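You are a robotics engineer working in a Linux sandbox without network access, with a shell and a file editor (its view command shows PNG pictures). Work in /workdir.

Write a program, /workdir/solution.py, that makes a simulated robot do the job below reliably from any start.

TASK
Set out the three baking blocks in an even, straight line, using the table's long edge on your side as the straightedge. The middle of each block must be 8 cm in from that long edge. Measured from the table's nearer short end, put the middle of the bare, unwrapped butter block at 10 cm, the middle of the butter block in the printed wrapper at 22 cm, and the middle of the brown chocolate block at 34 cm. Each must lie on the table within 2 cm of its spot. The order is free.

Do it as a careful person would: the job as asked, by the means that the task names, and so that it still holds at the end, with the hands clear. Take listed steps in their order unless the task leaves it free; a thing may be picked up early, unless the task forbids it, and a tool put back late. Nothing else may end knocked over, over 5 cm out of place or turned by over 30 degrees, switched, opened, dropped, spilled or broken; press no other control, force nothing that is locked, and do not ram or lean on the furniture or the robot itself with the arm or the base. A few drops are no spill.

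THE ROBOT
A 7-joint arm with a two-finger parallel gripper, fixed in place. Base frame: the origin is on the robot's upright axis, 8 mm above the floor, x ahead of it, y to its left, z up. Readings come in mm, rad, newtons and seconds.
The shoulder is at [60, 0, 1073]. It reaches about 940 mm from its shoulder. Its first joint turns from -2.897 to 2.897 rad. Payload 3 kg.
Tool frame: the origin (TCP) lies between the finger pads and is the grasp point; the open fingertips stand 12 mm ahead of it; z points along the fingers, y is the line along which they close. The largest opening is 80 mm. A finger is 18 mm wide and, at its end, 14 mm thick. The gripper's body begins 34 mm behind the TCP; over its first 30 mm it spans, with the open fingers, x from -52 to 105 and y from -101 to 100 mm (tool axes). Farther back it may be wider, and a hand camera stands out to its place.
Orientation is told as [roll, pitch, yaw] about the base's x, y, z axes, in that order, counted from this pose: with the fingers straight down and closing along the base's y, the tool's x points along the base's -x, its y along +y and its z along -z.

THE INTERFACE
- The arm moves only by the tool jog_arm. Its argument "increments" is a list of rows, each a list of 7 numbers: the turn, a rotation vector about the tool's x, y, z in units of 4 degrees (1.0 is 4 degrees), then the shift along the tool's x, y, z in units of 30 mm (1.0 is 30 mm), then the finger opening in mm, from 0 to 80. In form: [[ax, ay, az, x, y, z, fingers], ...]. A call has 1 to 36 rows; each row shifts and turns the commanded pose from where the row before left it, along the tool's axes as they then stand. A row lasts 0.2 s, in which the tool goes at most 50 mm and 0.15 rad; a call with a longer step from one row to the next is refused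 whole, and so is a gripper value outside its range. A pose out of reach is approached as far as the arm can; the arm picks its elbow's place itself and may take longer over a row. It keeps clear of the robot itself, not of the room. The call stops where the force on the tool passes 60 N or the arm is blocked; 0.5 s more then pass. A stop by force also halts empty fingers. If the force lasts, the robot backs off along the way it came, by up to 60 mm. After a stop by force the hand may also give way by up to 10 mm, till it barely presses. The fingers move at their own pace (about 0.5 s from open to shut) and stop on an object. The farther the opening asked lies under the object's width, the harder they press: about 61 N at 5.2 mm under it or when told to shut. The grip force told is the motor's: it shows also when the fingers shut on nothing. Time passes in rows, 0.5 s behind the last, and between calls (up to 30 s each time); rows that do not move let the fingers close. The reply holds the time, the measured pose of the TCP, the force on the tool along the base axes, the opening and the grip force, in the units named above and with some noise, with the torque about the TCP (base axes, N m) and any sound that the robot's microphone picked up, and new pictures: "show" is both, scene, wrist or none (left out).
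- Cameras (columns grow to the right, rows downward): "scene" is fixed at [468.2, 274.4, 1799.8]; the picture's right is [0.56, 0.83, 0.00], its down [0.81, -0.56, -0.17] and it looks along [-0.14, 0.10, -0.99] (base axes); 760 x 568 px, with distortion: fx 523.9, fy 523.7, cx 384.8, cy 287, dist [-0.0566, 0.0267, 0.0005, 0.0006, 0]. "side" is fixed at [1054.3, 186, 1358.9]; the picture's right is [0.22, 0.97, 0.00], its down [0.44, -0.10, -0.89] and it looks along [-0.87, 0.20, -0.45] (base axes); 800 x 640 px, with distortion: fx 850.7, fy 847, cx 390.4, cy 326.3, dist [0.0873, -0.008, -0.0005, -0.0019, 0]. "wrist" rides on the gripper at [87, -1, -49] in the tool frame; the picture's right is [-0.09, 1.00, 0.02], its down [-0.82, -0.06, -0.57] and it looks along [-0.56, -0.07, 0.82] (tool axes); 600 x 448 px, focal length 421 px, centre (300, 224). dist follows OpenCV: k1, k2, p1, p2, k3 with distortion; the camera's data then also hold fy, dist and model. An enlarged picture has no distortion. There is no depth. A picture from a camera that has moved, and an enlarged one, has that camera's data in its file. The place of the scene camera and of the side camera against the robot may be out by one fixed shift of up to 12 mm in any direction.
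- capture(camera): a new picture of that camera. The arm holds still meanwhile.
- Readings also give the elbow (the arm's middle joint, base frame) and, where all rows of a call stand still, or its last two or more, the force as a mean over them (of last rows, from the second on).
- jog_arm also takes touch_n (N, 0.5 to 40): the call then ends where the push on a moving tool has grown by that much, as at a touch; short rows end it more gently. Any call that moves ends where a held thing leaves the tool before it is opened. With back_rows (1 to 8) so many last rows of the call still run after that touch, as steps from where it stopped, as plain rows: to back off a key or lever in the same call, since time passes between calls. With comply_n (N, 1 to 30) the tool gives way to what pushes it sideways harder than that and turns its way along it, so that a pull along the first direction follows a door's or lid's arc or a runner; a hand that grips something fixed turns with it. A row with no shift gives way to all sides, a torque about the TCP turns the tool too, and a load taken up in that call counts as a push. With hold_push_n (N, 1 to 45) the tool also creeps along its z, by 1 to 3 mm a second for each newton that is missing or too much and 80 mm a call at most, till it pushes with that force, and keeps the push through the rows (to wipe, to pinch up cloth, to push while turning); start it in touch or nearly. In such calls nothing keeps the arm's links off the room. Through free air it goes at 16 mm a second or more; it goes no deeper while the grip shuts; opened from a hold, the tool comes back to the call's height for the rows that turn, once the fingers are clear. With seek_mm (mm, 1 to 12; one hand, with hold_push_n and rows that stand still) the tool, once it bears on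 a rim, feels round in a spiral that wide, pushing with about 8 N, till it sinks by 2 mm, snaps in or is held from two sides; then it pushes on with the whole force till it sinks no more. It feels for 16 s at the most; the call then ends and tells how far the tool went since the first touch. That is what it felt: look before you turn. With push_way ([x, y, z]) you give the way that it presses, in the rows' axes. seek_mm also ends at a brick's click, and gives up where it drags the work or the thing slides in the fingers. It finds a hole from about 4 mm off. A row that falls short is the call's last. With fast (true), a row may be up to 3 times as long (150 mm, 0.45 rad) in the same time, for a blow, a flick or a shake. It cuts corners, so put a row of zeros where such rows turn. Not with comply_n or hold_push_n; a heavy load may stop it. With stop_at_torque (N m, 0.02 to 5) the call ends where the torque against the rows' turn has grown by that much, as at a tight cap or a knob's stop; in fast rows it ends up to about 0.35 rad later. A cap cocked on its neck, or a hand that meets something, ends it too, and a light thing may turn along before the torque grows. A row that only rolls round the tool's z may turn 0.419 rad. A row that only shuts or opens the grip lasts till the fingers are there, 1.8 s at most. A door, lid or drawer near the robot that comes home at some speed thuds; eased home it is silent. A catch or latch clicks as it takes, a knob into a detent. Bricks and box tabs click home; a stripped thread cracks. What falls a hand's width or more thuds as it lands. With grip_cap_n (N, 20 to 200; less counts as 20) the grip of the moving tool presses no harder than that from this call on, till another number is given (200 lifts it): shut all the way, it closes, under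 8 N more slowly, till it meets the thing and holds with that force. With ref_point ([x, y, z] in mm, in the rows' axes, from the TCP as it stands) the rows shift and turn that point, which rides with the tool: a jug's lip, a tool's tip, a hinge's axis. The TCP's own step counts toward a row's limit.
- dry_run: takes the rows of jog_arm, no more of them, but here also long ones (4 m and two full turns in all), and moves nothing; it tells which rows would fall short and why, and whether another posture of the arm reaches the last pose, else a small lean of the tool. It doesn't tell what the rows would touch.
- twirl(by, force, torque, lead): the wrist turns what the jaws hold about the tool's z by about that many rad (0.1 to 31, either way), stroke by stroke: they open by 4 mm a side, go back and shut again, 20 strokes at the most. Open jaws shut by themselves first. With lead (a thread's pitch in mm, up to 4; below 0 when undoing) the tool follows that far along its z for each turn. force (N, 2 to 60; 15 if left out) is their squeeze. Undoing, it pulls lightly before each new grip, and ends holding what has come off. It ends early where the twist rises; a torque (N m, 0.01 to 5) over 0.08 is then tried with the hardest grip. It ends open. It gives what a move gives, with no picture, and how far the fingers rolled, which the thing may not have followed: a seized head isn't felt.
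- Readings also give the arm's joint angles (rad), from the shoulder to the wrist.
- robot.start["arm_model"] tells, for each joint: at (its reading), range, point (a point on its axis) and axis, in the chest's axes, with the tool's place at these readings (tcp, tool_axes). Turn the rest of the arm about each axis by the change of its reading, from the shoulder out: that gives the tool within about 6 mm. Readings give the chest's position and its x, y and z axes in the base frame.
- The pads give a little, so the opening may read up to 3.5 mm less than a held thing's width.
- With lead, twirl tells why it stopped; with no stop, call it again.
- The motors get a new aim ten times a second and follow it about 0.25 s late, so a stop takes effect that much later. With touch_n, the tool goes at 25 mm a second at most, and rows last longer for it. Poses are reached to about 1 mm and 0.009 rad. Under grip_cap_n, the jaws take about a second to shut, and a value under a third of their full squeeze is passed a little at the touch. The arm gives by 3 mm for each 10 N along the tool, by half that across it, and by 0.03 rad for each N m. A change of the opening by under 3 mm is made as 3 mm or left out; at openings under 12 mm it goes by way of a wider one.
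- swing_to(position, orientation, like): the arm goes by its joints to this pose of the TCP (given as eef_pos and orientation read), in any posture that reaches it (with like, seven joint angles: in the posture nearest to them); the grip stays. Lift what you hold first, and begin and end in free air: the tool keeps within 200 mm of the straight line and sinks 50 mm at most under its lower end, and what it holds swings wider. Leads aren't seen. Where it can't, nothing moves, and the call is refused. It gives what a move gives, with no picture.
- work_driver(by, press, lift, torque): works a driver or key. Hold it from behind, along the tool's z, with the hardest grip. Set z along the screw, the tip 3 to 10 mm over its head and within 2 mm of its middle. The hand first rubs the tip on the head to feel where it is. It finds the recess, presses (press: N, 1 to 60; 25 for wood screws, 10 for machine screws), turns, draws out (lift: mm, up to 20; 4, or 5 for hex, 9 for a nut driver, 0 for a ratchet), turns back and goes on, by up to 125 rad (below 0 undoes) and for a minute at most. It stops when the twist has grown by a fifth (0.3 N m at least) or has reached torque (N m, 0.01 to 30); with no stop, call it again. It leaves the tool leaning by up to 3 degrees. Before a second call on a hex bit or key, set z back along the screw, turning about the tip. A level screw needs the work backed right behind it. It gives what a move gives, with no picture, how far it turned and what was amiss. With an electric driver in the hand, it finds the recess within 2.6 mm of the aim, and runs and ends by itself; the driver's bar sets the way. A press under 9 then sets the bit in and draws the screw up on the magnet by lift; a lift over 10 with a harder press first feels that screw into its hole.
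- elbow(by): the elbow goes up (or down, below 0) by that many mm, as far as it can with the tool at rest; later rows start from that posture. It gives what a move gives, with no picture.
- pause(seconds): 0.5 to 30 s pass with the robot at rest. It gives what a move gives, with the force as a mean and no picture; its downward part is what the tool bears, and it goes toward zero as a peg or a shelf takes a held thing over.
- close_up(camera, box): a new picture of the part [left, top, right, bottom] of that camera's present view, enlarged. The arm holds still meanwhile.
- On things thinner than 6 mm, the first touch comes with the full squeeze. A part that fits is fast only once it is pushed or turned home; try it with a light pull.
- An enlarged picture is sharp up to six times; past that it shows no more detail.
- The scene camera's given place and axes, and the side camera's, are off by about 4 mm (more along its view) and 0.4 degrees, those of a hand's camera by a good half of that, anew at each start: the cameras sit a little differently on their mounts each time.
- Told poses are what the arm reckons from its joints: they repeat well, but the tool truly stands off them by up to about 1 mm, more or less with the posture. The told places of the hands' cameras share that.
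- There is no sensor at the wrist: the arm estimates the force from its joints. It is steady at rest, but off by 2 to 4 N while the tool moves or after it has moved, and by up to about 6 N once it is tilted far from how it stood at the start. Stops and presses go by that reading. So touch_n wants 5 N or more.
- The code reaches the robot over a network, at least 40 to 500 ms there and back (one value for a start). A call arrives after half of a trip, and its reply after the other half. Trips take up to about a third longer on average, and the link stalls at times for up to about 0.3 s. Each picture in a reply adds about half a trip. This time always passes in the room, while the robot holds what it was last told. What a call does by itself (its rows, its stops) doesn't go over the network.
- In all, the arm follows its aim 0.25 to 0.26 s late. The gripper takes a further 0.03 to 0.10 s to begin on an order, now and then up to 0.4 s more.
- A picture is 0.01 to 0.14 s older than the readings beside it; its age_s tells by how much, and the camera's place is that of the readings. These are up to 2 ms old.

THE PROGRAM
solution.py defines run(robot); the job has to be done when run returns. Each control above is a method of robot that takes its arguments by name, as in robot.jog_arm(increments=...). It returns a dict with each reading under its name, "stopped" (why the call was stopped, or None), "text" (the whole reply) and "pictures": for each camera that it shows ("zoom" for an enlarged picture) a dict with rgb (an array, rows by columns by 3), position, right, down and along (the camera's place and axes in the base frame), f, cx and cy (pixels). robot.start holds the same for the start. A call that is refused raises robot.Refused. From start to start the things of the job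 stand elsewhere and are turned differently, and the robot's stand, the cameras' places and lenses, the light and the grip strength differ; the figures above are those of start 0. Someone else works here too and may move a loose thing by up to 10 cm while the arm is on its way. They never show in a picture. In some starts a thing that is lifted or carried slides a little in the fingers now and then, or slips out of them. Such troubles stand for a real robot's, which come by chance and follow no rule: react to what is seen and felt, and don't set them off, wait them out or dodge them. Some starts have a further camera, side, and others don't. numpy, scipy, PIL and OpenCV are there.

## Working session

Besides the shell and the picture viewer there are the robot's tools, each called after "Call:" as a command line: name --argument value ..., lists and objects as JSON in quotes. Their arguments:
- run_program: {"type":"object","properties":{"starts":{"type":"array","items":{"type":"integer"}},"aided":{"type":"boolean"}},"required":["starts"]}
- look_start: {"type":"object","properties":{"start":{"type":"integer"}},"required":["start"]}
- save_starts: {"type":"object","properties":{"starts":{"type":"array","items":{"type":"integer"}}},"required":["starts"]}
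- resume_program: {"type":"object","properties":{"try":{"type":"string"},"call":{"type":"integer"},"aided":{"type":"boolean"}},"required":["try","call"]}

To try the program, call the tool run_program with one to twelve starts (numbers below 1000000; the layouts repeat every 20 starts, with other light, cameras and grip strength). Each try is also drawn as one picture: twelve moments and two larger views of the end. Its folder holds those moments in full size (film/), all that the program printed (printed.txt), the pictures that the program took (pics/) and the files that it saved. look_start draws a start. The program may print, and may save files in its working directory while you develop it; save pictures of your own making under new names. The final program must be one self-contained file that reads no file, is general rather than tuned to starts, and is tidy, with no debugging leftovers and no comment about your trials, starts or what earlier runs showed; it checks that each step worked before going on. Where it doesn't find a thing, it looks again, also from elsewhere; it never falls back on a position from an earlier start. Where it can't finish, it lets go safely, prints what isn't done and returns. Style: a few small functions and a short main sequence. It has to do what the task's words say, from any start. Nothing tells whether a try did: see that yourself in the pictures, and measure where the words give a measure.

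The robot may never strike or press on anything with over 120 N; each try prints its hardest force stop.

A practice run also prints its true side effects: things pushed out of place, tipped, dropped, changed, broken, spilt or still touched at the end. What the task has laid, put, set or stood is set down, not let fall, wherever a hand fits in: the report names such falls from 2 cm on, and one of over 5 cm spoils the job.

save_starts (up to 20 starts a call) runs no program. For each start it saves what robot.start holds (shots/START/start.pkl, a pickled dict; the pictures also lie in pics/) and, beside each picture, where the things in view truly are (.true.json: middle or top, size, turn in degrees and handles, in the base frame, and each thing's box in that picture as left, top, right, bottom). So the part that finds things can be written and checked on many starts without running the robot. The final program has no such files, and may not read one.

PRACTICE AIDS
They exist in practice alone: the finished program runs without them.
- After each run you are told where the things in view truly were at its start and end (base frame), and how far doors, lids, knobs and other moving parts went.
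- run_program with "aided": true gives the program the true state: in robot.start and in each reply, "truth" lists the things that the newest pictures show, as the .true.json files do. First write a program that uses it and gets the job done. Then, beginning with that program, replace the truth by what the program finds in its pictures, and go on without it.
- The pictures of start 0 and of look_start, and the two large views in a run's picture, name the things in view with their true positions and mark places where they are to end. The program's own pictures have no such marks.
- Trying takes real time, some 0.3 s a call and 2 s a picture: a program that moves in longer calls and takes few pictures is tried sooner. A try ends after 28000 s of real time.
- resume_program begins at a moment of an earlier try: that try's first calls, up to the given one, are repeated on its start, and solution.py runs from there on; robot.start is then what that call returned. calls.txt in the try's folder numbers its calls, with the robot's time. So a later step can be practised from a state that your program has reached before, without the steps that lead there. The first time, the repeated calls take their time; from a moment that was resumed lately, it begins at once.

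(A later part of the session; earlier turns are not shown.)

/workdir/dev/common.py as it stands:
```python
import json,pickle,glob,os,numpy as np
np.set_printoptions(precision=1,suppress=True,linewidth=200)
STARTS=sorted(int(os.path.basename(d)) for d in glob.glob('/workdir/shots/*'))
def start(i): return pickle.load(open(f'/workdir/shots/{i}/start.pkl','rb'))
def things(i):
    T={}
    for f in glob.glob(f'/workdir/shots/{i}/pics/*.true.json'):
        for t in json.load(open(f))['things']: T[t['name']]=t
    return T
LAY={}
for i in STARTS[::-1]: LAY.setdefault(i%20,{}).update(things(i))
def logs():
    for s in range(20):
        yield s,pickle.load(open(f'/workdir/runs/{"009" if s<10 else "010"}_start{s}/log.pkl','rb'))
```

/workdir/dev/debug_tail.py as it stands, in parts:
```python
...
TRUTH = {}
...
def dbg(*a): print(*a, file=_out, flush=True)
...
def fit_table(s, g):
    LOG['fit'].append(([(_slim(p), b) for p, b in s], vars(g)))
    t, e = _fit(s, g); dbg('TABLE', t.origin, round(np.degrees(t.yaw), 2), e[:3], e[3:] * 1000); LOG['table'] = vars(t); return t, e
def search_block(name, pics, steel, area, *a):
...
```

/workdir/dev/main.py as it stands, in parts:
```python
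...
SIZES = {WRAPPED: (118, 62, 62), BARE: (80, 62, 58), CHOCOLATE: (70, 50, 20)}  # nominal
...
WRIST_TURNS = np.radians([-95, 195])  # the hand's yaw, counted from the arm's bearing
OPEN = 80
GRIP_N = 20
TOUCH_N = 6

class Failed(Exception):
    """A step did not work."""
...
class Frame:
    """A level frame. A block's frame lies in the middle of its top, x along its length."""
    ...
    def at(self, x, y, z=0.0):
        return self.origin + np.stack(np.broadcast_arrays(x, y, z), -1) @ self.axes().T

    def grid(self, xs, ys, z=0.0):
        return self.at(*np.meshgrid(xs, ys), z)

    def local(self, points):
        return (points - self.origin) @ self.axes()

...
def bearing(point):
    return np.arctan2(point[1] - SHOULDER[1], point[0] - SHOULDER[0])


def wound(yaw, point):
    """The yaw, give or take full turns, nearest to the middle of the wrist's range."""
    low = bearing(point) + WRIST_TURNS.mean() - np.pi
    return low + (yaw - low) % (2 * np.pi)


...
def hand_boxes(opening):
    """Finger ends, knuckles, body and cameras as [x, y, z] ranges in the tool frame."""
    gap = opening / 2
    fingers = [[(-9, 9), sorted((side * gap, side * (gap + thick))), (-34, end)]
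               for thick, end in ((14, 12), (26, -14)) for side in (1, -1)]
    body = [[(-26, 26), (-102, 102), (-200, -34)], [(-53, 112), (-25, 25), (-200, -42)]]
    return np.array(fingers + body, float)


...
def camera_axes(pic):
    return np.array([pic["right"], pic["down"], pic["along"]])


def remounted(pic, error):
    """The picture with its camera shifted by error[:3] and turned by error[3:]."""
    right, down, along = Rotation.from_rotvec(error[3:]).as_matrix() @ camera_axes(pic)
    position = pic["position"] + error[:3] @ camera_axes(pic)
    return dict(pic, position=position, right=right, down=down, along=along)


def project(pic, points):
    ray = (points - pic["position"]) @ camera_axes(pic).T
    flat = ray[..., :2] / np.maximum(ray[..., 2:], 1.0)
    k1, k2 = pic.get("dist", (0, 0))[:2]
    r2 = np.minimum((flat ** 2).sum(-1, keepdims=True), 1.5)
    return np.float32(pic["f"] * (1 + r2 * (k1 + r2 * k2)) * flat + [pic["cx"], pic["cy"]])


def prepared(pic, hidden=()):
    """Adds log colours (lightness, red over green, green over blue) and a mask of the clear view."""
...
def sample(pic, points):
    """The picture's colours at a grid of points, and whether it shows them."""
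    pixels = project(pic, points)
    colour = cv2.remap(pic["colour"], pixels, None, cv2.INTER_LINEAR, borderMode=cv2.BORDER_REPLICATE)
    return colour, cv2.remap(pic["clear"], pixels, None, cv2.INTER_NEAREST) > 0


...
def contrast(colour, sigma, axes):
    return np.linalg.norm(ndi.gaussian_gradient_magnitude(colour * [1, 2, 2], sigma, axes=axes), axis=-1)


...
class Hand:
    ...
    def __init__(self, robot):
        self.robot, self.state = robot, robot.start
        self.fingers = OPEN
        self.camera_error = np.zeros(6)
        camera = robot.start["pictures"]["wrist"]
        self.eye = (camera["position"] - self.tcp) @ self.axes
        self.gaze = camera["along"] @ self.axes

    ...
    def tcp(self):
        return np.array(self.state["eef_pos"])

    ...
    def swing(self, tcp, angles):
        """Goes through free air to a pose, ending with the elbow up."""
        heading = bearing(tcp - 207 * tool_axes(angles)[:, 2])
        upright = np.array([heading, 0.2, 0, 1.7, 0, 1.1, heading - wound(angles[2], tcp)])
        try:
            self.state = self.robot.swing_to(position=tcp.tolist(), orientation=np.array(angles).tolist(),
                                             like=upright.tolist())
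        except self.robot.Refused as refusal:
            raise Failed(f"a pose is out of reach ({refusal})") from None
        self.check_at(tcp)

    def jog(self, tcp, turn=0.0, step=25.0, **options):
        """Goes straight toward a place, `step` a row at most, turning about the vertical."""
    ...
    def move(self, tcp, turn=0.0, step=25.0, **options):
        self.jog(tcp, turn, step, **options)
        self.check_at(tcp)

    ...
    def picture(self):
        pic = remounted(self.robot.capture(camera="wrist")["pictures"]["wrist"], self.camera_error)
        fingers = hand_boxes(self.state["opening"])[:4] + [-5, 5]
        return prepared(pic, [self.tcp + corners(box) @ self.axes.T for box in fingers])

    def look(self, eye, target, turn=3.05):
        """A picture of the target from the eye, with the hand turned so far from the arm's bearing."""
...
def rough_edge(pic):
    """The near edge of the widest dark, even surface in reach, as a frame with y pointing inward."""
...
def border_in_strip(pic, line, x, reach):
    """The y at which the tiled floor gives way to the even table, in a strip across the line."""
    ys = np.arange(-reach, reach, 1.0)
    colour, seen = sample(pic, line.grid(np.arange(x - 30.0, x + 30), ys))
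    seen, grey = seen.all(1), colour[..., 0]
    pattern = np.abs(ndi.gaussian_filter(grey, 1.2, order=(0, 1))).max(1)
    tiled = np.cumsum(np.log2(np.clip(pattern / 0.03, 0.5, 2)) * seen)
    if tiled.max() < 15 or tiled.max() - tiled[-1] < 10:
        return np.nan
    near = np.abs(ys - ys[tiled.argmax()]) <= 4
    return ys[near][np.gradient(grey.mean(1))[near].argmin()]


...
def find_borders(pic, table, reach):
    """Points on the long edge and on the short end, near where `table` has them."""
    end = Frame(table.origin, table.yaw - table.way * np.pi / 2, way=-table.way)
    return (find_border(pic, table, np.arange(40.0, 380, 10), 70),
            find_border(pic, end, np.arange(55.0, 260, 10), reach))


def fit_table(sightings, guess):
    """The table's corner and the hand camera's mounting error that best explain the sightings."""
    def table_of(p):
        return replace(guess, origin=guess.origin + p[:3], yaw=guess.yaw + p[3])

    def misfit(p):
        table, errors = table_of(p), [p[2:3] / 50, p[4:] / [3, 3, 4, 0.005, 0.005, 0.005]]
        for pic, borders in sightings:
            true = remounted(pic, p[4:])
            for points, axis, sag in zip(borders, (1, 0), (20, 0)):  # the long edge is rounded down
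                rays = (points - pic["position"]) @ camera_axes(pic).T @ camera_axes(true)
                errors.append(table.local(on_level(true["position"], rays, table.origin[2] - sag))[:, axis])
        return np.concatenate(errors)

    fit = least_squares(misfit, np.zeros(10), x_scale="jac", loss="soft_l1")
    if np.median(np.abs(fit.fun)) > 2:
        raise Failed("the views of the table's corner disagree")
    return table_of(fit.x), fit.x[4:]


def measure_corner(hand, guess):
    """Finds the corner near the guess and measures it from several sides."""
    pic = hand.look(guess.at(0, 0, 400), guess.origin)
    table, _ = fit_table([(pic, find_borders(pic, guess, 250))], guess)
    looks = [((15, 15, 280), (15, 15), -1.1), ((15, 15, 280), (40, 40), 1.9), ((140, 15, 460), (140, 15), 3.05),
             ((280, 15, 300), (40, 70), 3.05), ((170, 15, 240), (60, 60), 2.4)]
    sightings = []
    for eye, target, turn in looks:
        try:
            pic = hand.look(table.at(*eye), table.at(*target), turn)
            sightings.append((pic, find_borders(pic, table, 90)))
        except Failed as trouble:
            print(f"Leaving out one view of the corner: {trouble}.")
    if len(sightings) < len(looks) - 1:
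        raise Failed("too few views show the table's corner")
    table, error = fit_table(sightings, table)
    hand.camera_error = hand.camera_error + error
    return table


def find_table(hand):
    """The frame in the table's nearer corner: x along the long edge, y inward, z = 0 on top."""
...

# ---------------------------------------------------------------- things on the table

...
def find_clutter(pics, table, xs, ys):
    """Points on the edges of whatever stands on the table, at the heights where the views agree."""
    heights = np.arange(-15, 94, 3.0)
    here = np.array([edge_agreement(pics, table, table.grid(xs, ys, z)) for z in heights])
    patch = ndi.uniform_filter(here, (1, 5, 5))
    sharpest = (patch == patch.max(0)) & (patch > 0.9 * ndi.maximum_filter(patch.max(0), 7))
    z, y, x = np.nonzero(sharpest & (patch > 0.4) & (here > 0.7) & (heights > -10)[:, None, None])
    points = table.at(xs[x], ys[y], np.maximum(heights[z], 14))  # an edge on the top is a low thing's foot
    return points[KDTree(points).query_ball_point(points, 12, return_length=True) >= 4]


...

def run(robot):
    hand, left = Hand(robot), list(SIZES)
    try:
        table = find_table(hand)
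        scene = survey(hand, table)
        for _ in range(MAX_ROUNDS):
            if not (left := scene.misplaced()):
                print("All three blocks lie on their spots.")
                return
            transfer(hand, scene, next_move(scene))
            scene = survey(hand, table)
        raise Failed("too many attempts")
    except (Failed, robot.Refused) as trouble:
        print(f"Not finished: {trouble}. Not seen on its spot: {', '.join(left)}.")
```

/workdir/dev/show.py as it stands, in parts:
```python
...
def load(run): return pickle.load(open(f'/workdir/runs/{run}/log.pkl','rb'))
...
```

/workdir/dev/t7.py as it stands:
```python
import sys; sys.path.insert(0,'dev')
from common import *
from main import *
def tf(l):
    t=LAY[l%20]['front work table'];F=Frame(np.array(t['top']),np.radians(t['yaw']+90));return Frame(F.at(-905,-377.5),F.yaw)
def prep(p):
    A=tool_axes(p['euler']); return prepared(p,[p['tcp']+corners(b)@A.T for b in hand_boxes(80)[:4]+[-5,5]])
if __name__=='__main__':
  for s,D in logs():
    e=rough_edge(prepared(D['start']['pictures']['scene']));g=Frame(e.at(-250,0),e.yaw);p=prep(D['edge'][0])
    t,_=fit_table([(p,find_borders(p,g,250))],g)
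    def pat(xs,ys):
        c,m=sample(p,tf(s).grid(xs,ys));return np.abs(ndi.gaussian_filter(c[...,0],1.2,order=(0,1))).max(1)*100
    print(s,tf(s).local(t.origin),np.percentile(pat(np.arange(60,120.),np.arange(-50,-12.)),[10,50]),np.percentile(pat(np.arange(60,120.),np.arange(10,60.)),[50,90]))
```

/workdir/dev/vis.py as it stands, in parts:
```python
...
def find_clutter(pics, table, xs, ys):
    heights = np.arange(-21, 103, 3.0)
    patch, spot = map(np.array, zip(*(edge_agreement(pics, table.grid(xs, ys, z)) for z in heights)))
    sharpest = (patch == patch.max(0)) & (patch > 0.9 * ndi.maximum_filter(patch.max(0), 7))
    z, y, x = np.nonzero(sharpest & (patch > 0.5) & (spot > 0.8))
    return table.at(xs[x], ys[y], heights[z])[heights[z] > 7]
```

```bash
cd /workdir && cat > dev/corner.py <<'E'
from show import *
L=load(sys.argv[1]);s,g=L['fit'][-1];g=Frame(**g)
rows=[];strips=[]
t,e=fit_table(s,g)
for p,b in s:
    im=np.ascontiguousarray(p['rgb'][...,::-1])
    for pts in b:
        for q in project(p,pts): cv2.circle(im,tuple(np.int32(q)),3,(0,0,255),1)
    rows.append(cv2.resize(im,(500,373),interpolation=cv2.INTER_AREA))
    q=remounted(p,e)
    strips.append(cv2.remap(p['rgb'][...,::-1].copy(),project(q,t.grid(np.arange(-20,20,.4),np.arange(0,373*.8,.8)[:373])),None,cv2.INTER_LINEAR))
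    strips[-1][::6,50]=(0,0,255)
rows.append(np.hstack(strips+[strips[0]*0]*(5-len(strips))))
rows+=[rows[0]*0]*(6-len(rows))
cv2.imwrite('dev/a.png',np.vstack([np.hstack(rows[:3]),np.hstack(rows[3:])]))
E
python3 dev/corner.py 012_start0
```

```text
(no output)
```

View /workdir/dev/a.png

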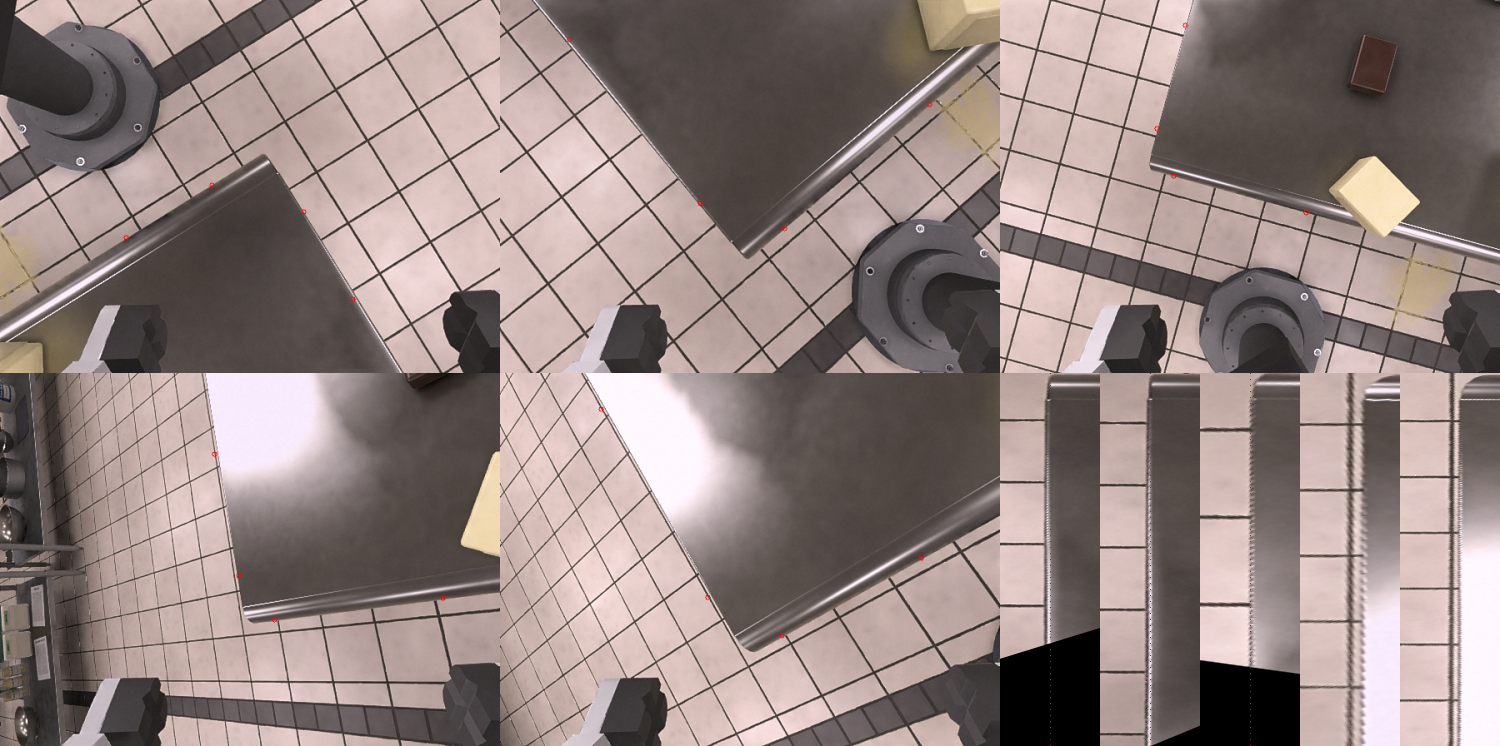

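```bash
cd /workdir && cp dev/main.py dev/main_v1.py && python3 - <<'E'
import re
s=open('dev/main.py').read()
def rep(a,b):
    global s
    assert s.count(a)==1,a
    s=s.replace(a,b)
def between(a,b,new):
    global s
    i=s.index(a);j=s.index(b,i);s=s[:i]+new+s[j:]
between('def remounted','def project','')
rep('self.camera_error = np.zeros(6)','self.camera_error = np.zeros(3)  # of its told place, in its own axes')
rep('''        pic = remounted(self.robot.capture(camera="wrist")["pictures"]["wrist"], self.camera_error)
''','''        pic = self.robot.capture(camera="wrist")["pictures"]["wrist"]
        pic = dict(pic, position=pic["position"] + self.camera_error @ camera_axes(pic))
''')
rep('pattern / 0.03','pattern / 0.045')
rep('''    near = np.abs(ys - ys[tiled.argmax()]) <= 4
    return ys[near][np.gradient(grey.mean(1))[near].argmin()]
''','''    step = np.gradient(ndi.median_filter(grey.mean(1), 7)) * (np.abs(ys - ys[tiled.argmax()]) <= 5)
    return np.average(ys, weights=step ** 4 + 1e-20)
''')
between('def fit_table','# ---------------------------------------------------------------- things on','''def fit_table(sightings, guess):
    """The table's corner and the hand camera's mounting error that best explain the sightings."""
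    def table_of(p):
        return replace(guess, origin=guess.at(*p[:2]), yaw=guess.yaw + p[2])

    def misfit(p):
        return np.concatenate([table_of(p).local(points + p[3:] @ camera_axes(pic))[:, axis]
                               for pic, borders in sightings for points, axis in zip(borders, (1, 0))] + [p[3:] / 6])

    fit = least_squares(misfit, np.zeros(6), x_scale="jac", loss="soft_l1")
    if np.median(np.abs(fit.fun)) > 2:
        raise Failed("the views of the table's corner disagree")
    return table_of(fit.x), fit.x[3:]


def measure_corner(hand, guess):
    """Finds the corner near the guess and measures it from straight above, with the camera turned several ways."""
    pic = hand.look(guess.at(0, 0, 400), guess.origin)
    table, _ = fit_table([(pic, find_borders(pic, guess, 250))], guess)
    sightings = []
    for target, turn in (((0, 0), 3.05), ((110, 110), 3.05), ((90, 60), 1.9), ((-30, -20), 0.6), ((-20, -30), -1.1)):
        try:
            pic = hand.look(table.at(12, 12, 290), table.at(*target), turn)
            sightings.append((pic, find_borders(pic, table, 60)))
        except Failed as trouble:
            print(f"Leaving out one view of the corner: {trouble}.")
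    if len(sightings) < 3:
        raise Failed("too few views show the table's corner")
    table, hand.camera_error = fit_table(sightings, table)
    return table


def find_corner(hand):
    """The frame in the table's nearer corner: x along the long edge, y inward."""
    for distance, way in product((250, 450, 100), (1, -1)):
        try:
            edge = rough_edge(prepared(hand.robot.capture(camera="scene")["pictures"]["scene"]))
            return measure_corner(hand, Frame(edge.at(-way * distance, 0), edge.yaw, way=way))
        except Failed as trouble:
            print(f"Looking elsewhere for the table's corner: {trouble}.")
    raise Failed("the table's corner was not found")


def feel_top(hand, table):
    """The table's frame at the height of its top, felt by a light touch where the top is barest."""
    points = table.grid(np.arange(0, 320, 2.0), np.arange(0, 260, 2.0))
    colour, seen = sample(hand.look(table.at(130, 40, 440), table.at(150, 130)), points)
    room = 2 * ndi.distance_transform_edt(np.pad(seen & (contrast(colour, 0.8, (0, 1)) < 0.07), 1))[1:-1, 1:-1]
    if room.max() < 60:
        raise Failed("the table has no bare place to touch")
    place = points.reshape(-1, 3)[room.argmax()]
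    hand.swing(place + [0, 0, 160], (0, 0, table.yaw + np.pi / 2))
    hand.move(place + [0, 0, 60])
    hand.jog(place - [0, 0, 50], step=2, touch_n=TOUCH_N)
    touched, height = hand.state["stopped"], hand.tcp[2] - FINGERTIP
    hand.move(place + [0, 0, 160])
    if not touched:
        raise Failed("the table's top was not felt")
    return replace(table, origin=np.append(table.origin[:2], height))


''')
rep('OPEN = 80\n','OPEN = 80\nFINGERTIP = 12\n')
rep('((14, 12), (26, -14))','((14, FINGERTIP), (26, -14))')
rep('table = find_table(hand)','table = feel_top(hand, find_corner(hand))')
rep('(heights > -10)','(heights > 5)')
rep("np.maximum(heights[z], 14))  # an edge on the top is a low thing's foot","heights[z])")
open('dev/main.py','w').write(s)
t=open('dev/debug_tail.py').read()
t=t.replace("e[:3], e[3:] * 1000)","e)")
t=t.replace("def run(robot):","""_feel = feel_top
def feel_top(hand, table):
    t = _feel(hand, table); dbg('TOP', t.origin, [v['foot_top_z'][0] for k, v in TRUTH.items() if k in SIZES]); return t
def run(robot):""")
open('dev/debug_tail.py','w').write(t)
c=open('dev/corner.py').read()
c=c.replace("q=remounted(p,e)","q=dict(p,position=p['position']+e@camera_axes(p));print([t.local(pts+e@camera_axes(p))[:,:2].round(1).tolist() for pts in b])")
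open('dev/corner.py','w').write(c)
E
cat dev/main.py dev/debug_tail.py > solution.py
python3 - <<'E'
import sys; sys.path.insert(0,'/workdir/dev')
from common import *
import collections
C=collections.Counter()
for i in STARTS:
    for n,t in things(i).items():
        if 'block' in n: C[n,tuple(t['size']),t.get('tilt')]+=1
print(C)
E
```

```text
Counter({('opened butter block', (80.0, 62.0, 58.0), 0): 100, ('butter block', (118.0, 62.0, 62.0), 0): 100, ('chocolate block', (70.0, 50.0, 20.0), 0): 100})
```

Call:
run_program --starts '[0]' --aided true

```text
start 0: the program ran to its end; ended at 32 s after 16 calls; force stops 0; side effects: none; picture: runs/013_start0/film.png
truly, at the start (base frame, mm): opened butter block middle [384.0, 411.0, 911.0], turned 103.0 degrees; butter block middle [616.0, 286.0, 913.0], turned -137.0 degrees; chocolate block middle [481.0, 554.0, 892.0], turned -137.0 degrees
truly, at the end (base frame, mm): opened butter block middle [384.0, 411.0, 911.0], turned 103.0 degrees; butter block middle [616.0, 286.0, 913.0], turned -137.0 degrees; chocolate block middle [481.0, 554.0, 892.0], turned -137.0 degrees
Leaving out one view of the corner: the table's edge is not in view.
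Not finished: a pose is out of reach (7.026537499202701 is not a number from -6.98132 to 6.98132). Not seen on its spot: wrapped butter, bare butter, chocolate.
```

```bash
cd /workdir && python3 - <<'E'
s=open('dev/main.py').read()
a='''            self.state = self.robot.swing_to(position=tcp.tolist(), orientation=np.array(angles).tolist(),
                                             like=upright.tolist())'''
b='''            self.state = self.robot.swing_to(position=tcp.tolist(), orientation=wrapped(angles).tolist(),
                                             like=upright.tolist())'''
if a in s:
    s=s.replace(a,b)
    s=s.replace('''def wound(yaw, point):
    """The yaw, give or take full turns, nearest to the middle of the wrist's range."""
    low = bearing(point) + WRIST_TURNS.mean() - np.pi
    return low + (yaw - low) % (2 * np.pi)
''','''def wrapped(angle):
    return np.add(angle, np.pi) % (2 * np.pi) - np.pi


def wound(yaw, point):
    """The yaw, give or take full turns, nearest to the middle of the wrist's range."""
    middle = bearing(point) + WRIST_TURNS.mean()
    return middle + wrapped(yaw - middle)
''').replace('wrapped(','signed(')
open('dev/main.py','w').write(s)
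E
grep -n "signed" dev/main.py; cat dev/main.py dev/debug_tail.py > solution.py; cut -c1-200 runs/013_start0/debug.txt; python3 dev/corner.py 013_start0
```

```text
73:def signed(angle):
80:    return middle + signed(yaw - middle)
178:            self.state = self.robot.swing_to(position=tcp.tolist(), orientation=signed(angles).tolist(),
    swing_to 0  7.4 [203.0, 510.7, 1211.5] [-0.2, -1.2, 0.1] 80.1 0.1 None  [ 1.4 -0.4 -0.   2.3 -0.3  0.6 -2.9]
TABLE [158.5 595.8 900. ] 312.84 [ 0. -0. -0.]
    swing_to 0  9.5 [163.2, 551.4, 1101.2] [-0.8, 0.2, -0.8] 80.1 0.1 None  [ 1.4 -0.2 -0.   2.4 -0.2  0.3 -2.8]
    swing_to 0  12.5 [212.9, 548.9, 1110.1] [-2.1, -0.5, -1.4] 80.1 0.1 None  [ 0.6 -0.2  0.7  2.4 -0.8  0.3 -2.6]
    swing_to 0  16.1 [159.2, 574.7, 1093.4] [-1.0, 0.8, 0.9] 80.1 0.0 None  [ 1.7  0.2 -0.   1.9 -0.9  1.3 -1.3]
    swing_to 0  19.8 [135.5, 635.0, 1107.4] [1.2, -0.7, 1.4] 80.1 0.0 None  [ 1.5  0.8 -0.   0.7 -0.1  2.2 -0.6]
    swing_to 0  23.7 [200.5, 611.5, 1094.4] [0.4, -3.1, 2.3] 80.1 0.2 None  [0.7 0.6 0.5 1.4 0.4 1.6 0.9]
TABLE [153.4 597.1 900. ] 312.59 [-4.   2.8 -1.2]
    swing_to 0  30.4 [273.0, 494.9, 1245.9] [-0.1, 0.1, -0.8] 80.1 0.1 None  [ 1.3 -0.4 -0.1  2.3 -0.5  0.5 -2.8]
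[[[42.0, -0.2], [122.0, 0.0]], [[-0.7, 53.7], [1.0, 123.7]]]
[[[142.6, -0.3], [182.6, 0.3]], [[-0.5, 53.3], [0.0, 193.3]]]
[[[39.4, -0.9], [319.4, 0.8]], [[0.0, 58.1], [0.6, 248.1]]]
[[[43.4, 0.1], [93.4, 0.1]], [[-1.2, 62.7], [0.6, 152.7]]]
```

View /workdir/dev/a.png

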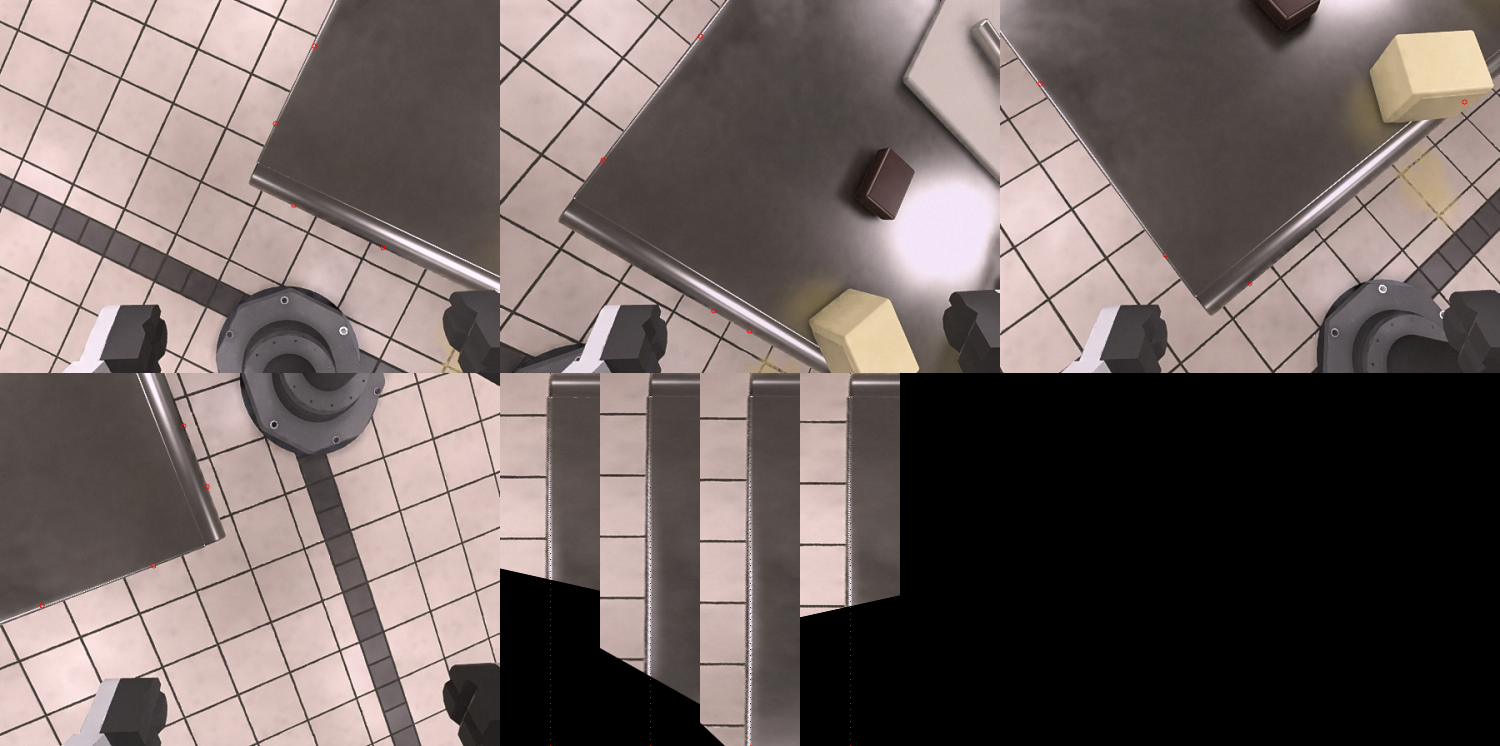

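```bash
cd /workdir && sed -i 's/((-30, -20), 0.6), ((-20, -30), -1.1)/((0, 0), 0.6), ((30, 30), -1.1)/' dev/main.py && cat dev/main.py dev/debug_tail.py > solution.py
```

```text
(no output)
```

Call:
run_program --starts '[0]' --aided true

```text
start 0: the program ran to its end; ended at 357 s after 167 calls; force stops 0; side effects: none; picture: runs/014_start0/film.png
truly, at the start (base frame, mm): opened butter block middle [384.0, 411.0, 911.0], turned 103.0 degrees; butter block middle [616.0, 286.0, 913.0], turned -137.0 degrees; chocolate block middle [481.0, 554.0, 892.0], turned -137.0 degrees
truly, at the end (base frame, mm): opened butter block middle [280.0, 580.0, 911.0], turned 43.0 degrees; butter block middle [360.0, 489.0, 913.0], turned -137.0 degrees; chocolate block middle [441.0, 401.0, 892.0], turned -138.0 degrees; steel measuring cup middle [778.0, 280.0, 912.0], turned -62.0 degrees
Broke off moving the bare butter: it is not where it was.
All three blocks lie on their spots.
```

```bash
cd /workdir && cut -c1-210 runs/014_start0/debug.txt | grep -v "swing_to" | head -120
```

```text
TABLE [158.5 595.8 900. ] 312.84 [ 0. -0. -0.]
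TABLE [153.2 597.4 900. ] 312.5 [-4.2  2.8 -1.1]
    jog_arm 5  38.3 [328.7, 595.6, 960.0] [-0.4, -0.9, 2.4] 80.1 0.1 None  [ 1.2  0.4 -0.   1.8  0.   0.9  0.4]
    jog_arm 36 6 46.5 [329.1, 596.5, 893.5] [1.4, -0.3, 1.6] 80.1 0.0 stopped in row 36: the force on the tool changed by as much as was asked; the commanded pose now lies on the row's line, as far along as the
    jog_arm 7  48.8 [328.2, 594.9, 1059.8] [0.1, 0.5, 0.7] 80.1 0.0 None  [ 1.1  0.3  0.   1.7 -0.   1.2  0.4]
TOP [153.2 597.4 881.5] [882.0, 882.0, 882.0]
  search wrapped butter 6 0.79 [615.2 285.6 943.5]
  search bare butter 6 0.86 [384.3 410.4 939.5]
  search chocolate 6 0.53 [482.5 551.9 901.5]
SCENE 6.3 1481 ('wrap', array([542.8, 130.4]), array([ 0. , -0.7])) ('bare', array([294.5,  43.7]), array([ 0.4, -1.3])) ('choc', array([254.8, 212.2]), array([ 0.8, -1. ]))
MOVE 1.8 bare butter [ 2.  0.  0. 20. 62. 80.] [100.  80.  58.] turn -60 lift 18
    jog_arm 4  81.6 [384.2, 410.2, 1030.0] [-0.3, 0.5, 1.4] 80.1 0.0 None  [ 0.9 -0.   0.   2.2 -0.   1.  -0.9]
    jog_arm 3 8 84.5 [384.5, 410.4, 979.2] [1.2, -0.7, 3.1] 80.1 0.1 None  [ 0.8  0.   0.1  2.3 -0.   0.8 -0.9]
  search bare butter 1 0.73 [382.5 409.3 939.5]
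LOOK [-0.  -1.2 -0. ] 0.1 [-1.3  1.1]
    jog_arm 3  86.8 [384.5, 410.4, 979.4] [1.2, -0.8, 3.0] 80.1 0.0 None  [ 0.8  0.   0.1  2.3 -0.   0.8 -0.9]
    jog_arm 1 8 88.3 [383.7, 409.1, 963.6] [0.6, -1.3, 1.7] 80.1 0.1 None  [ 0.8  0.1  0.1  2.3 -0.   0.8 -0.9]
    jog_arm 15 6 92.2 [383.2, 408.5, 919.4] [0.9, -0.6, 1.2] 80.1 0.0 None  [ 0.8  0.1  0.1  2.3 -0.   0.7 -0.9]
    jog_arm 3  95.1 [383.3, 408.6, 919.7] [1.4, -0.3, 0.8] 59.0 16.8 None  [ 0.8  0.1  0.1  2.3 -0.   0.7 -0.9]
    jog_arm 2  96.5 [383.2, 408.4, 937.7] [1.9, 0.0, -0.6] 59.0 16.8 None  [ 0.8  0.1  0.1  2.3 -0.   0.7 -0.9]
    jog_arm 10  99.7 [279.4, 578.4, 937.7] [0.2, -0.5, 0.0] 59.0 16.8 None  [ 1.2  0.4  0.   1.9 -0.   0.8  0.5]
    jog_arm 2 6 101.0 [279.2, 578.0, 930.8] [1.4, 0.5, -0.3] 59.0 16.7 None  [ 1.2  0.4  0.   1.9 -0.   0.8  0.5]
    jog_arm 11 6 104.1 [279.3, 578.6, 919.6] [0.1, -0.6, 1.8] 59.0 16.1 stopped in row 11: the force on the tool changed by as much as was asked; the commanded pose now lies on the row's line, as far along as t
    jog_arm 3  105.9 [279.3, 578.6, 919.6] [0.4, -0.4, 1.6] 80.1 0.0 None  [ 1.2  0.4  0.   1.9 -0.   0.8  0.5]
    jog_arm 6  108.0 [279.4, 577.8, 999.1] [1.1, -1.6, -1.2] 80.1 0.0 None  [ 1.2  0.3  0.   1.9 -0.   1.   0.5]
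    jog_arm 5  109.9 [264.8, 541.1, 1099.2] [1.2, -0.3, 0.7] 80.1 0.0 None  [ 1.2  0.1  0.1  1.9 -0.   1.2  0.5]
  search wrapped butter 6 0.81 [615.2 285.6 943.5]
  search bare butter 6 0.25 [640.6  56.6 939.5]
  search chocolate 6 0.56 [482.5 551.9 901.5]
SCENE 4.8 1511 ('wrap', array([542.8, 130.1]), array([-0.2, -0.9])) ('bare', array([728. ,  -5.8]), array([ 360.8, -523.3])) ('choc', array([255. , 212.3]), array([ 1. , -1.2]))
MOVE 5.1 bare butter [ 2.  0.  0. 20. 62. 80.] [100.  80.  58.] turn -89 lift 80
    jog_arm 4  144.6 [640.6, 56.7, 1030.4] [-0.3, 0.4, 1.2] 80.1 0.1 None  [ 0.1  0.1 -0.   2.   0.   1.  -2.2]
    jog_arm 3 8 147.5 [640.9, 55.8, 979.3] [-0.1, 0.5, 1.7] 80.1 0.1 None  [ 0.1  0.2 -0.   2.   0.   0.9 -2.2]
  search bare butter 1 0.11 [611.5  92.3 939.5]
    jog_arm 3  149.7 [640.9, 55.8, 979.5] [0.3, 0.7, 1.5] 80.1 0.1 None  [ 0.1  0.2 -0.   2.   0.   0.9 -2.2]
    jog_arm 6  151.8 [640.8, 55.8, 1058.4] [1.0, -1.3, -0.5] 80.1 0.1 None  [ 0.1  0.1 -0.   1.9  0.   1.1 -2.2]
    jog_arm 5  153.7 [600.8, 52.5, 1159.2] [0.7, -1.8, 0.6] 80.1 0.1 None  [ 0.1 -0.1 -0.   1.9  0.   1.3 -2.2]
  search wrapped butter 6 0.8 [615.2 285.6 943.5]
  search bare butter 6 0.23 [287.1 584.5 939.5]
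  search chocolate 6 0.54 [481.1 553.3 901.5]
SCENE 5.8 1452 ('wrap', array([542.9, 130.5]), array([ 0.2, -0.7])) ('choc', array([254.5, 212.1]), array([ 0.6, -0.9]))
  search wrapped butter 6 0.78 [615.2 285.6 943.5]
  search bare butter 6 0.67 [282.7 580.4 939.5]
  search chocolate 6 0.45 [482.5 551.9 901.5]
SCENE 5.5 1481 ('wrap', array([542.8, 130.6]), array([ 0.2, -0.5])) ('bare', array([100.8,  85.1]), array([4.1, 0.6])) ('choc', array([254.4, 211.8]), array([ 0.2, -1.1]))
MOVE 0.3 chocolate [  0.    0.4 -20.    2.   50.   74. ] [340.  80.  20.] turn 0 lift 30
    jog_arm 5  205.7 [461.9, 536.4, 999.9] [0.7, -0.1, -1.0] 80.1 0.1 None  [ 1.   0.3 -0.1  2.  -0.1  0.4 -2.8]
    jog_arm 3 8 209.4 [483.5, 554.9, 937.3] [-1.1, -1.2, 1.0] 80.1 0.1 None  [ 1.   0.5 -0.1  1.9 -0.2  0.3 -2.8]
  search chocolate 1 0.68 [484.  552.8 901.5]
LOOK [0.  0.6 0. ] -0.2 [-0.6 -1.6]
    jog_arm 3  211.6 [483.3, 555.0, 937.6] [-0.8, -1.2, 0.9] 74.1 0.0 None  [ 1.   0.5 -0.1  1.9 -0.2  0.3 -2.8]
    jog_arm 1 8 213.1 [489.1, 558.0, 924.4] [-0.4, 0.5, 0.7] 74.1 0.1 None  [ 1.   0.5 -0.1  1.9 -0.1  0.3 -2.8]
    jog_arm 10 6 215.9 [496.7, 566.4, 899.6] [1.0, -1.0, -0.6] 74.1 0.1 None  [ 1.   0.6 -0.1  1.9 -0.1  0.3 -2.8]
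    jog_arm 3  219.1 [496.6, 566.4, 899.5] [1.0, -0.5, -0.7] 49.4 17.7 None  [ 1.   0.6 -0.1  1.9 -0.1  0.3 -2.8]
    jog_arm 4  221.0 [495.9, 567.1, 929.5] [0.3, -0.5, -1.8] 49.4 17.7 None  [ 1.   0.5 -0.1  1.9 -0.1  0.4 -2.8]
    jog_arm 8  223.6 [456.0, 414.1, 928.3] [-0.1, -0.5, -1.1] 49.4 17.7 None  [ 0.8  0.2 -0.1  2.4 -0.1  0.1 -3. ]
    jog_arm 4 6 225.2 [456.2, 414.2, 911.9] [-1.1, -0.5, 0.1] 49.4 17.2 None  [ 0.9  0.2 -0.1  2.4 -0.1  0.1 -3. ]
    jog_arm 12 6 228.4 [456.2, 414.3, 899.3] [-0.8, -2.1, 2.5] 49.4 17.1 stopped in row 11: the force on the tool changed by as much as was asked; the commanded pose now lies on the row's line, as far along as 
    jog_arm 3  230.1 [456.2, 414.3, 899.3] [-0.9, -1.9, 2.4] 73.6 0.1 None  [ 0.9  0.3 -0.1  2.4 -0.2  0.1 -2.9]
    jog_arm 6  232.1 [432.6, 391.9, 971.8] [-0.9, -1.0, 1.2] 73.6 0.0 None  [ 0.8  0.  -0.   2.5 -0.1  0.2 -3. ]
    jog_arm 5  234.1 [404.2, 362.4, 1071.8] [0.8, 0.1, -0.3] 79.6 0.1 None  [ 0.8 -0.3 -0.   2.5 -0.1  0.5 -3. ]
  search wrapped butter 6 0.8 [615.2 285.6 943.5]
  search bare butter 6 0.23 [287.1 584.5 939.5]
  search chocolate 6 0.56 [441.9 400.8 901.5]
SCENE 5.6 1422 ('wrap', array([542.7, 130.5]), array([ 0.1, -0.6])) ('choc', array([340. ,  80.9]), array([1.5, 0.3]))
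  search wrapped butter 6 0.79 [615.2 285.6 943.5]
  search bare butter 6 0.7 [281.2 579.1 939.5]
  search chocolate 6 0.55 [441.9 400.8 901.5]
SCENE 5.4 1499 ('wrap', array([542.8, 130.6]), array([ 0.2, -0.5])) ('bare', array([100.8,  84. ]), array([ 3.2, -0.1])) ('choc', array([340. ,  80.4]), array([1.2, 0. ]))
MOVE 0.1 wrapped butter [ 2.  0.  0. 20. 62. 80.] [220.  80.  62.] turn 0 lift 38
    jog_arm 4  284.4 [616.8, 285.2, 1034.3] [-0.1, 0.0, 0.3] 79.6 0.0 None  [ 0.4  0.3  0.1  1.8 -0.   1.1 -0.2]
    jog_arm 3 8 287.3 [615.6, 285.4, 982.6] [0.1, -0.4, 0.5] 79.6 0.0 None  [ 0.4  0.3  0.1  1.9 -0.1  0.9 -0.2]
  search wrapped butter 1 0.66 [614.7 284.1 943.5]
LOOK [-0.  -1.3 -0. ] 0.5 [-0.2  0.7]
    jog_arm 3  289.5 [615.6, 285.4, 982.9] [0.2, -0.4, 0.6] 79.6 0.0 None  [ 0.4  0.3  0.1  1.9 -0.1  0.9 -0.2]
    jog_arm 1 8 291.0 [615.3, 286.7, 967.5] [0.2, 0.0, 0.9] 79.6 0.1 None  [ 0.4  0.3  0.1  1.9 -0.1  0.9 -0.2]
    jog_arm 15 6 294.9 [615.3, 286.7, 923.9] [-0.2, -1.3, 0.0] 79.6 0.1 None  [ 0.4  0.4  0.1  1.9 -0.1  0.8 -0.2]
    jog_arm 3  297.6 [615.4, 286.6, 924.2] [0.0, -1.4, 0.1] 60.6 16.3 None  [ 0.4  0.4  0.1  1.9 -0.1  0.8 -0.2]
    jog_arm 4  299.3 [615.3, 287.1, 961.9] [1.6, 0.8, -4.5] 60.6 16.6 None  [ 0.4  0.3  0.1  1.9 -0.1  0.9 -0.2]
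    jog_arm 17  303.6 [360.0, 488.6, 962.3] [1.1, 1.0, -2.6] 60.6 16.4 None  [ 0.7  0.2  0.3  2.1 -0.1  0.8  0.3]
    jog_arm 6 6 305.6 [360.7, 488.9, 934.6] [3.2, -0.9, -4.4] 60.6 15.7 None  [ 0.7  0.3  0.3  2.1 -0.1  0.8  0.3]
    jog_arm 11 6 308.6 [360.6, 488.3, 924.5] [0.7, -0.8, -2.3] 60.6 15.9 stopped in row 10: the force on the tool changed by as much as was asked; the commanded pose now lies on the row's line, as far along as 
    jog_arm 3  310.3 [360.6, 488.3, 924.5] [1.3, -0.7, 1.0] 79.8 0.1 None  [ 0.7  0.3  0.3  2.1 -0.1  0.8  0.4]
    jog_arm 6  312.4 [360.4, 488.4, 1003.5] [1.4, 0.0, -0.8] 79.8 0.0 None  [ 0.7  0.2  0.3  2.1 -0.1  0.9  0.3]
    jog_arm 5  314.3 [339.4, 454.1, 1104.1] [1.4, -0.4, -0.3] 79.8 0.1 None  [ 0.7 -0.1  0.4  2.1  0.   1.1  0.3]
  search wrapped butter 6 0.76 [360.7 486.4 943.5]
  search bare butter 6 0.24 [633.5  55.5 939.5]
  search chocolate 6 0.56 [443.4 402.1 901.5]
SCENE 5.5 1467 ('wrap', array([221.,  79.]), array([ 0.8, -1.2])) ('choc', array([339.6,  80. ]), array([0.6, 0. ]))
  search wrapped butter 6 0.7 [362.2 487.8 943.5]
  search bare butter 6 0.7 [281.2 579.1 939.5]
  search chocolate 6 0.55 [441.9 400.8 901.5]
SCENE 5.8 1369 ('wrap', array([220.8,  76.9]), array([-1. , -2.4])) ('bare', array([100.8,  83.6]), array([ 2.9, -0.4])) ('choc', array([340.1,  80.4]), array([ 1.3, -0.1]))
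```

View /workdir/runs/014_start0/film.png

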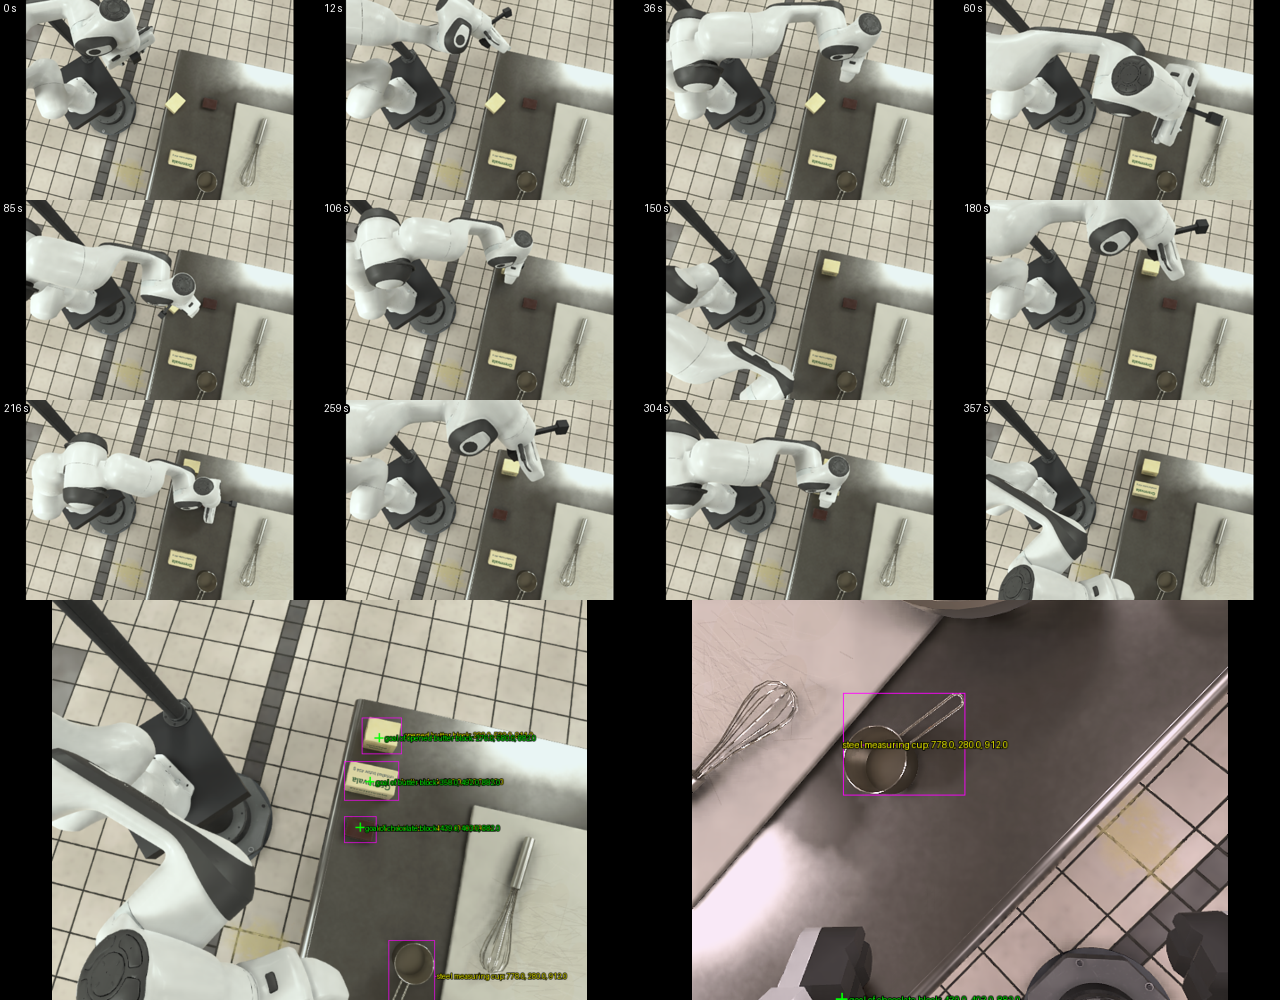

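```bash
cd /workdir && python3 dev/show.py 014_start0 1; grep -m1 "stopped in" runs/014_start0/debug.txt; python3 - <<'E'
import pickle
L=pickle.load(open('/workdir/runs/014_start0/log.pkl','rb'))
for n,kw,x in L['calls']:
    if x['stopped']: print(x['text']);print(x.keys());break
E
```

```text
    jog_arm 36 6 46.5 [329.1, 596.5, 893.5] [1.4, -0.3, 1.6] 80.1 0.0 stopped in row 36: the force on the tool changed by as much as was asked; the commanded pose now lies on the row's line, as far along as the tool got  [1.1 0.5 0.  1.8 0.  0.8 0.4]
time: 46.5
eef_pos: [329.1, 596.5, 893.5]
orientation: [0.0, 0.0, 0.74]
ft_force: [1.4, -0.3, 1.6]
ft_torque: [0.05, -0.05, -0.05]
opening: 80.1
finger_force: 0.0
joint angles: [1.147, 0.529, 0.0, 1.799, 0.0, 0.815, 0.407]
elbow: [154.9, 209.9, 1303.9]
joints allow a turn about the tool's z of: [2.094, -4.538]
chest position: [0.1, -0.0, 1073.2]
chest axes: [[1.0, 0.0, 0.0], [0.0, 1.0, 0.0], [0.0, 0.0, 1.0]]
stopped in row 36: the force on the tool changed by as much as was asked; the commanded pose now lies on the row's line, as far along as the tool got
dict_keys(['stopped', 'text', 'time', 'eef_pos', 'orientation', 'ft_force', 'ft_torque', 'opening', 'finger_force', 'joint angles', 'elbow', "joints allow a turn about the tool's z of", 'chest position', 'chest axes', 'stopped in row 36', 'truth'])
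```

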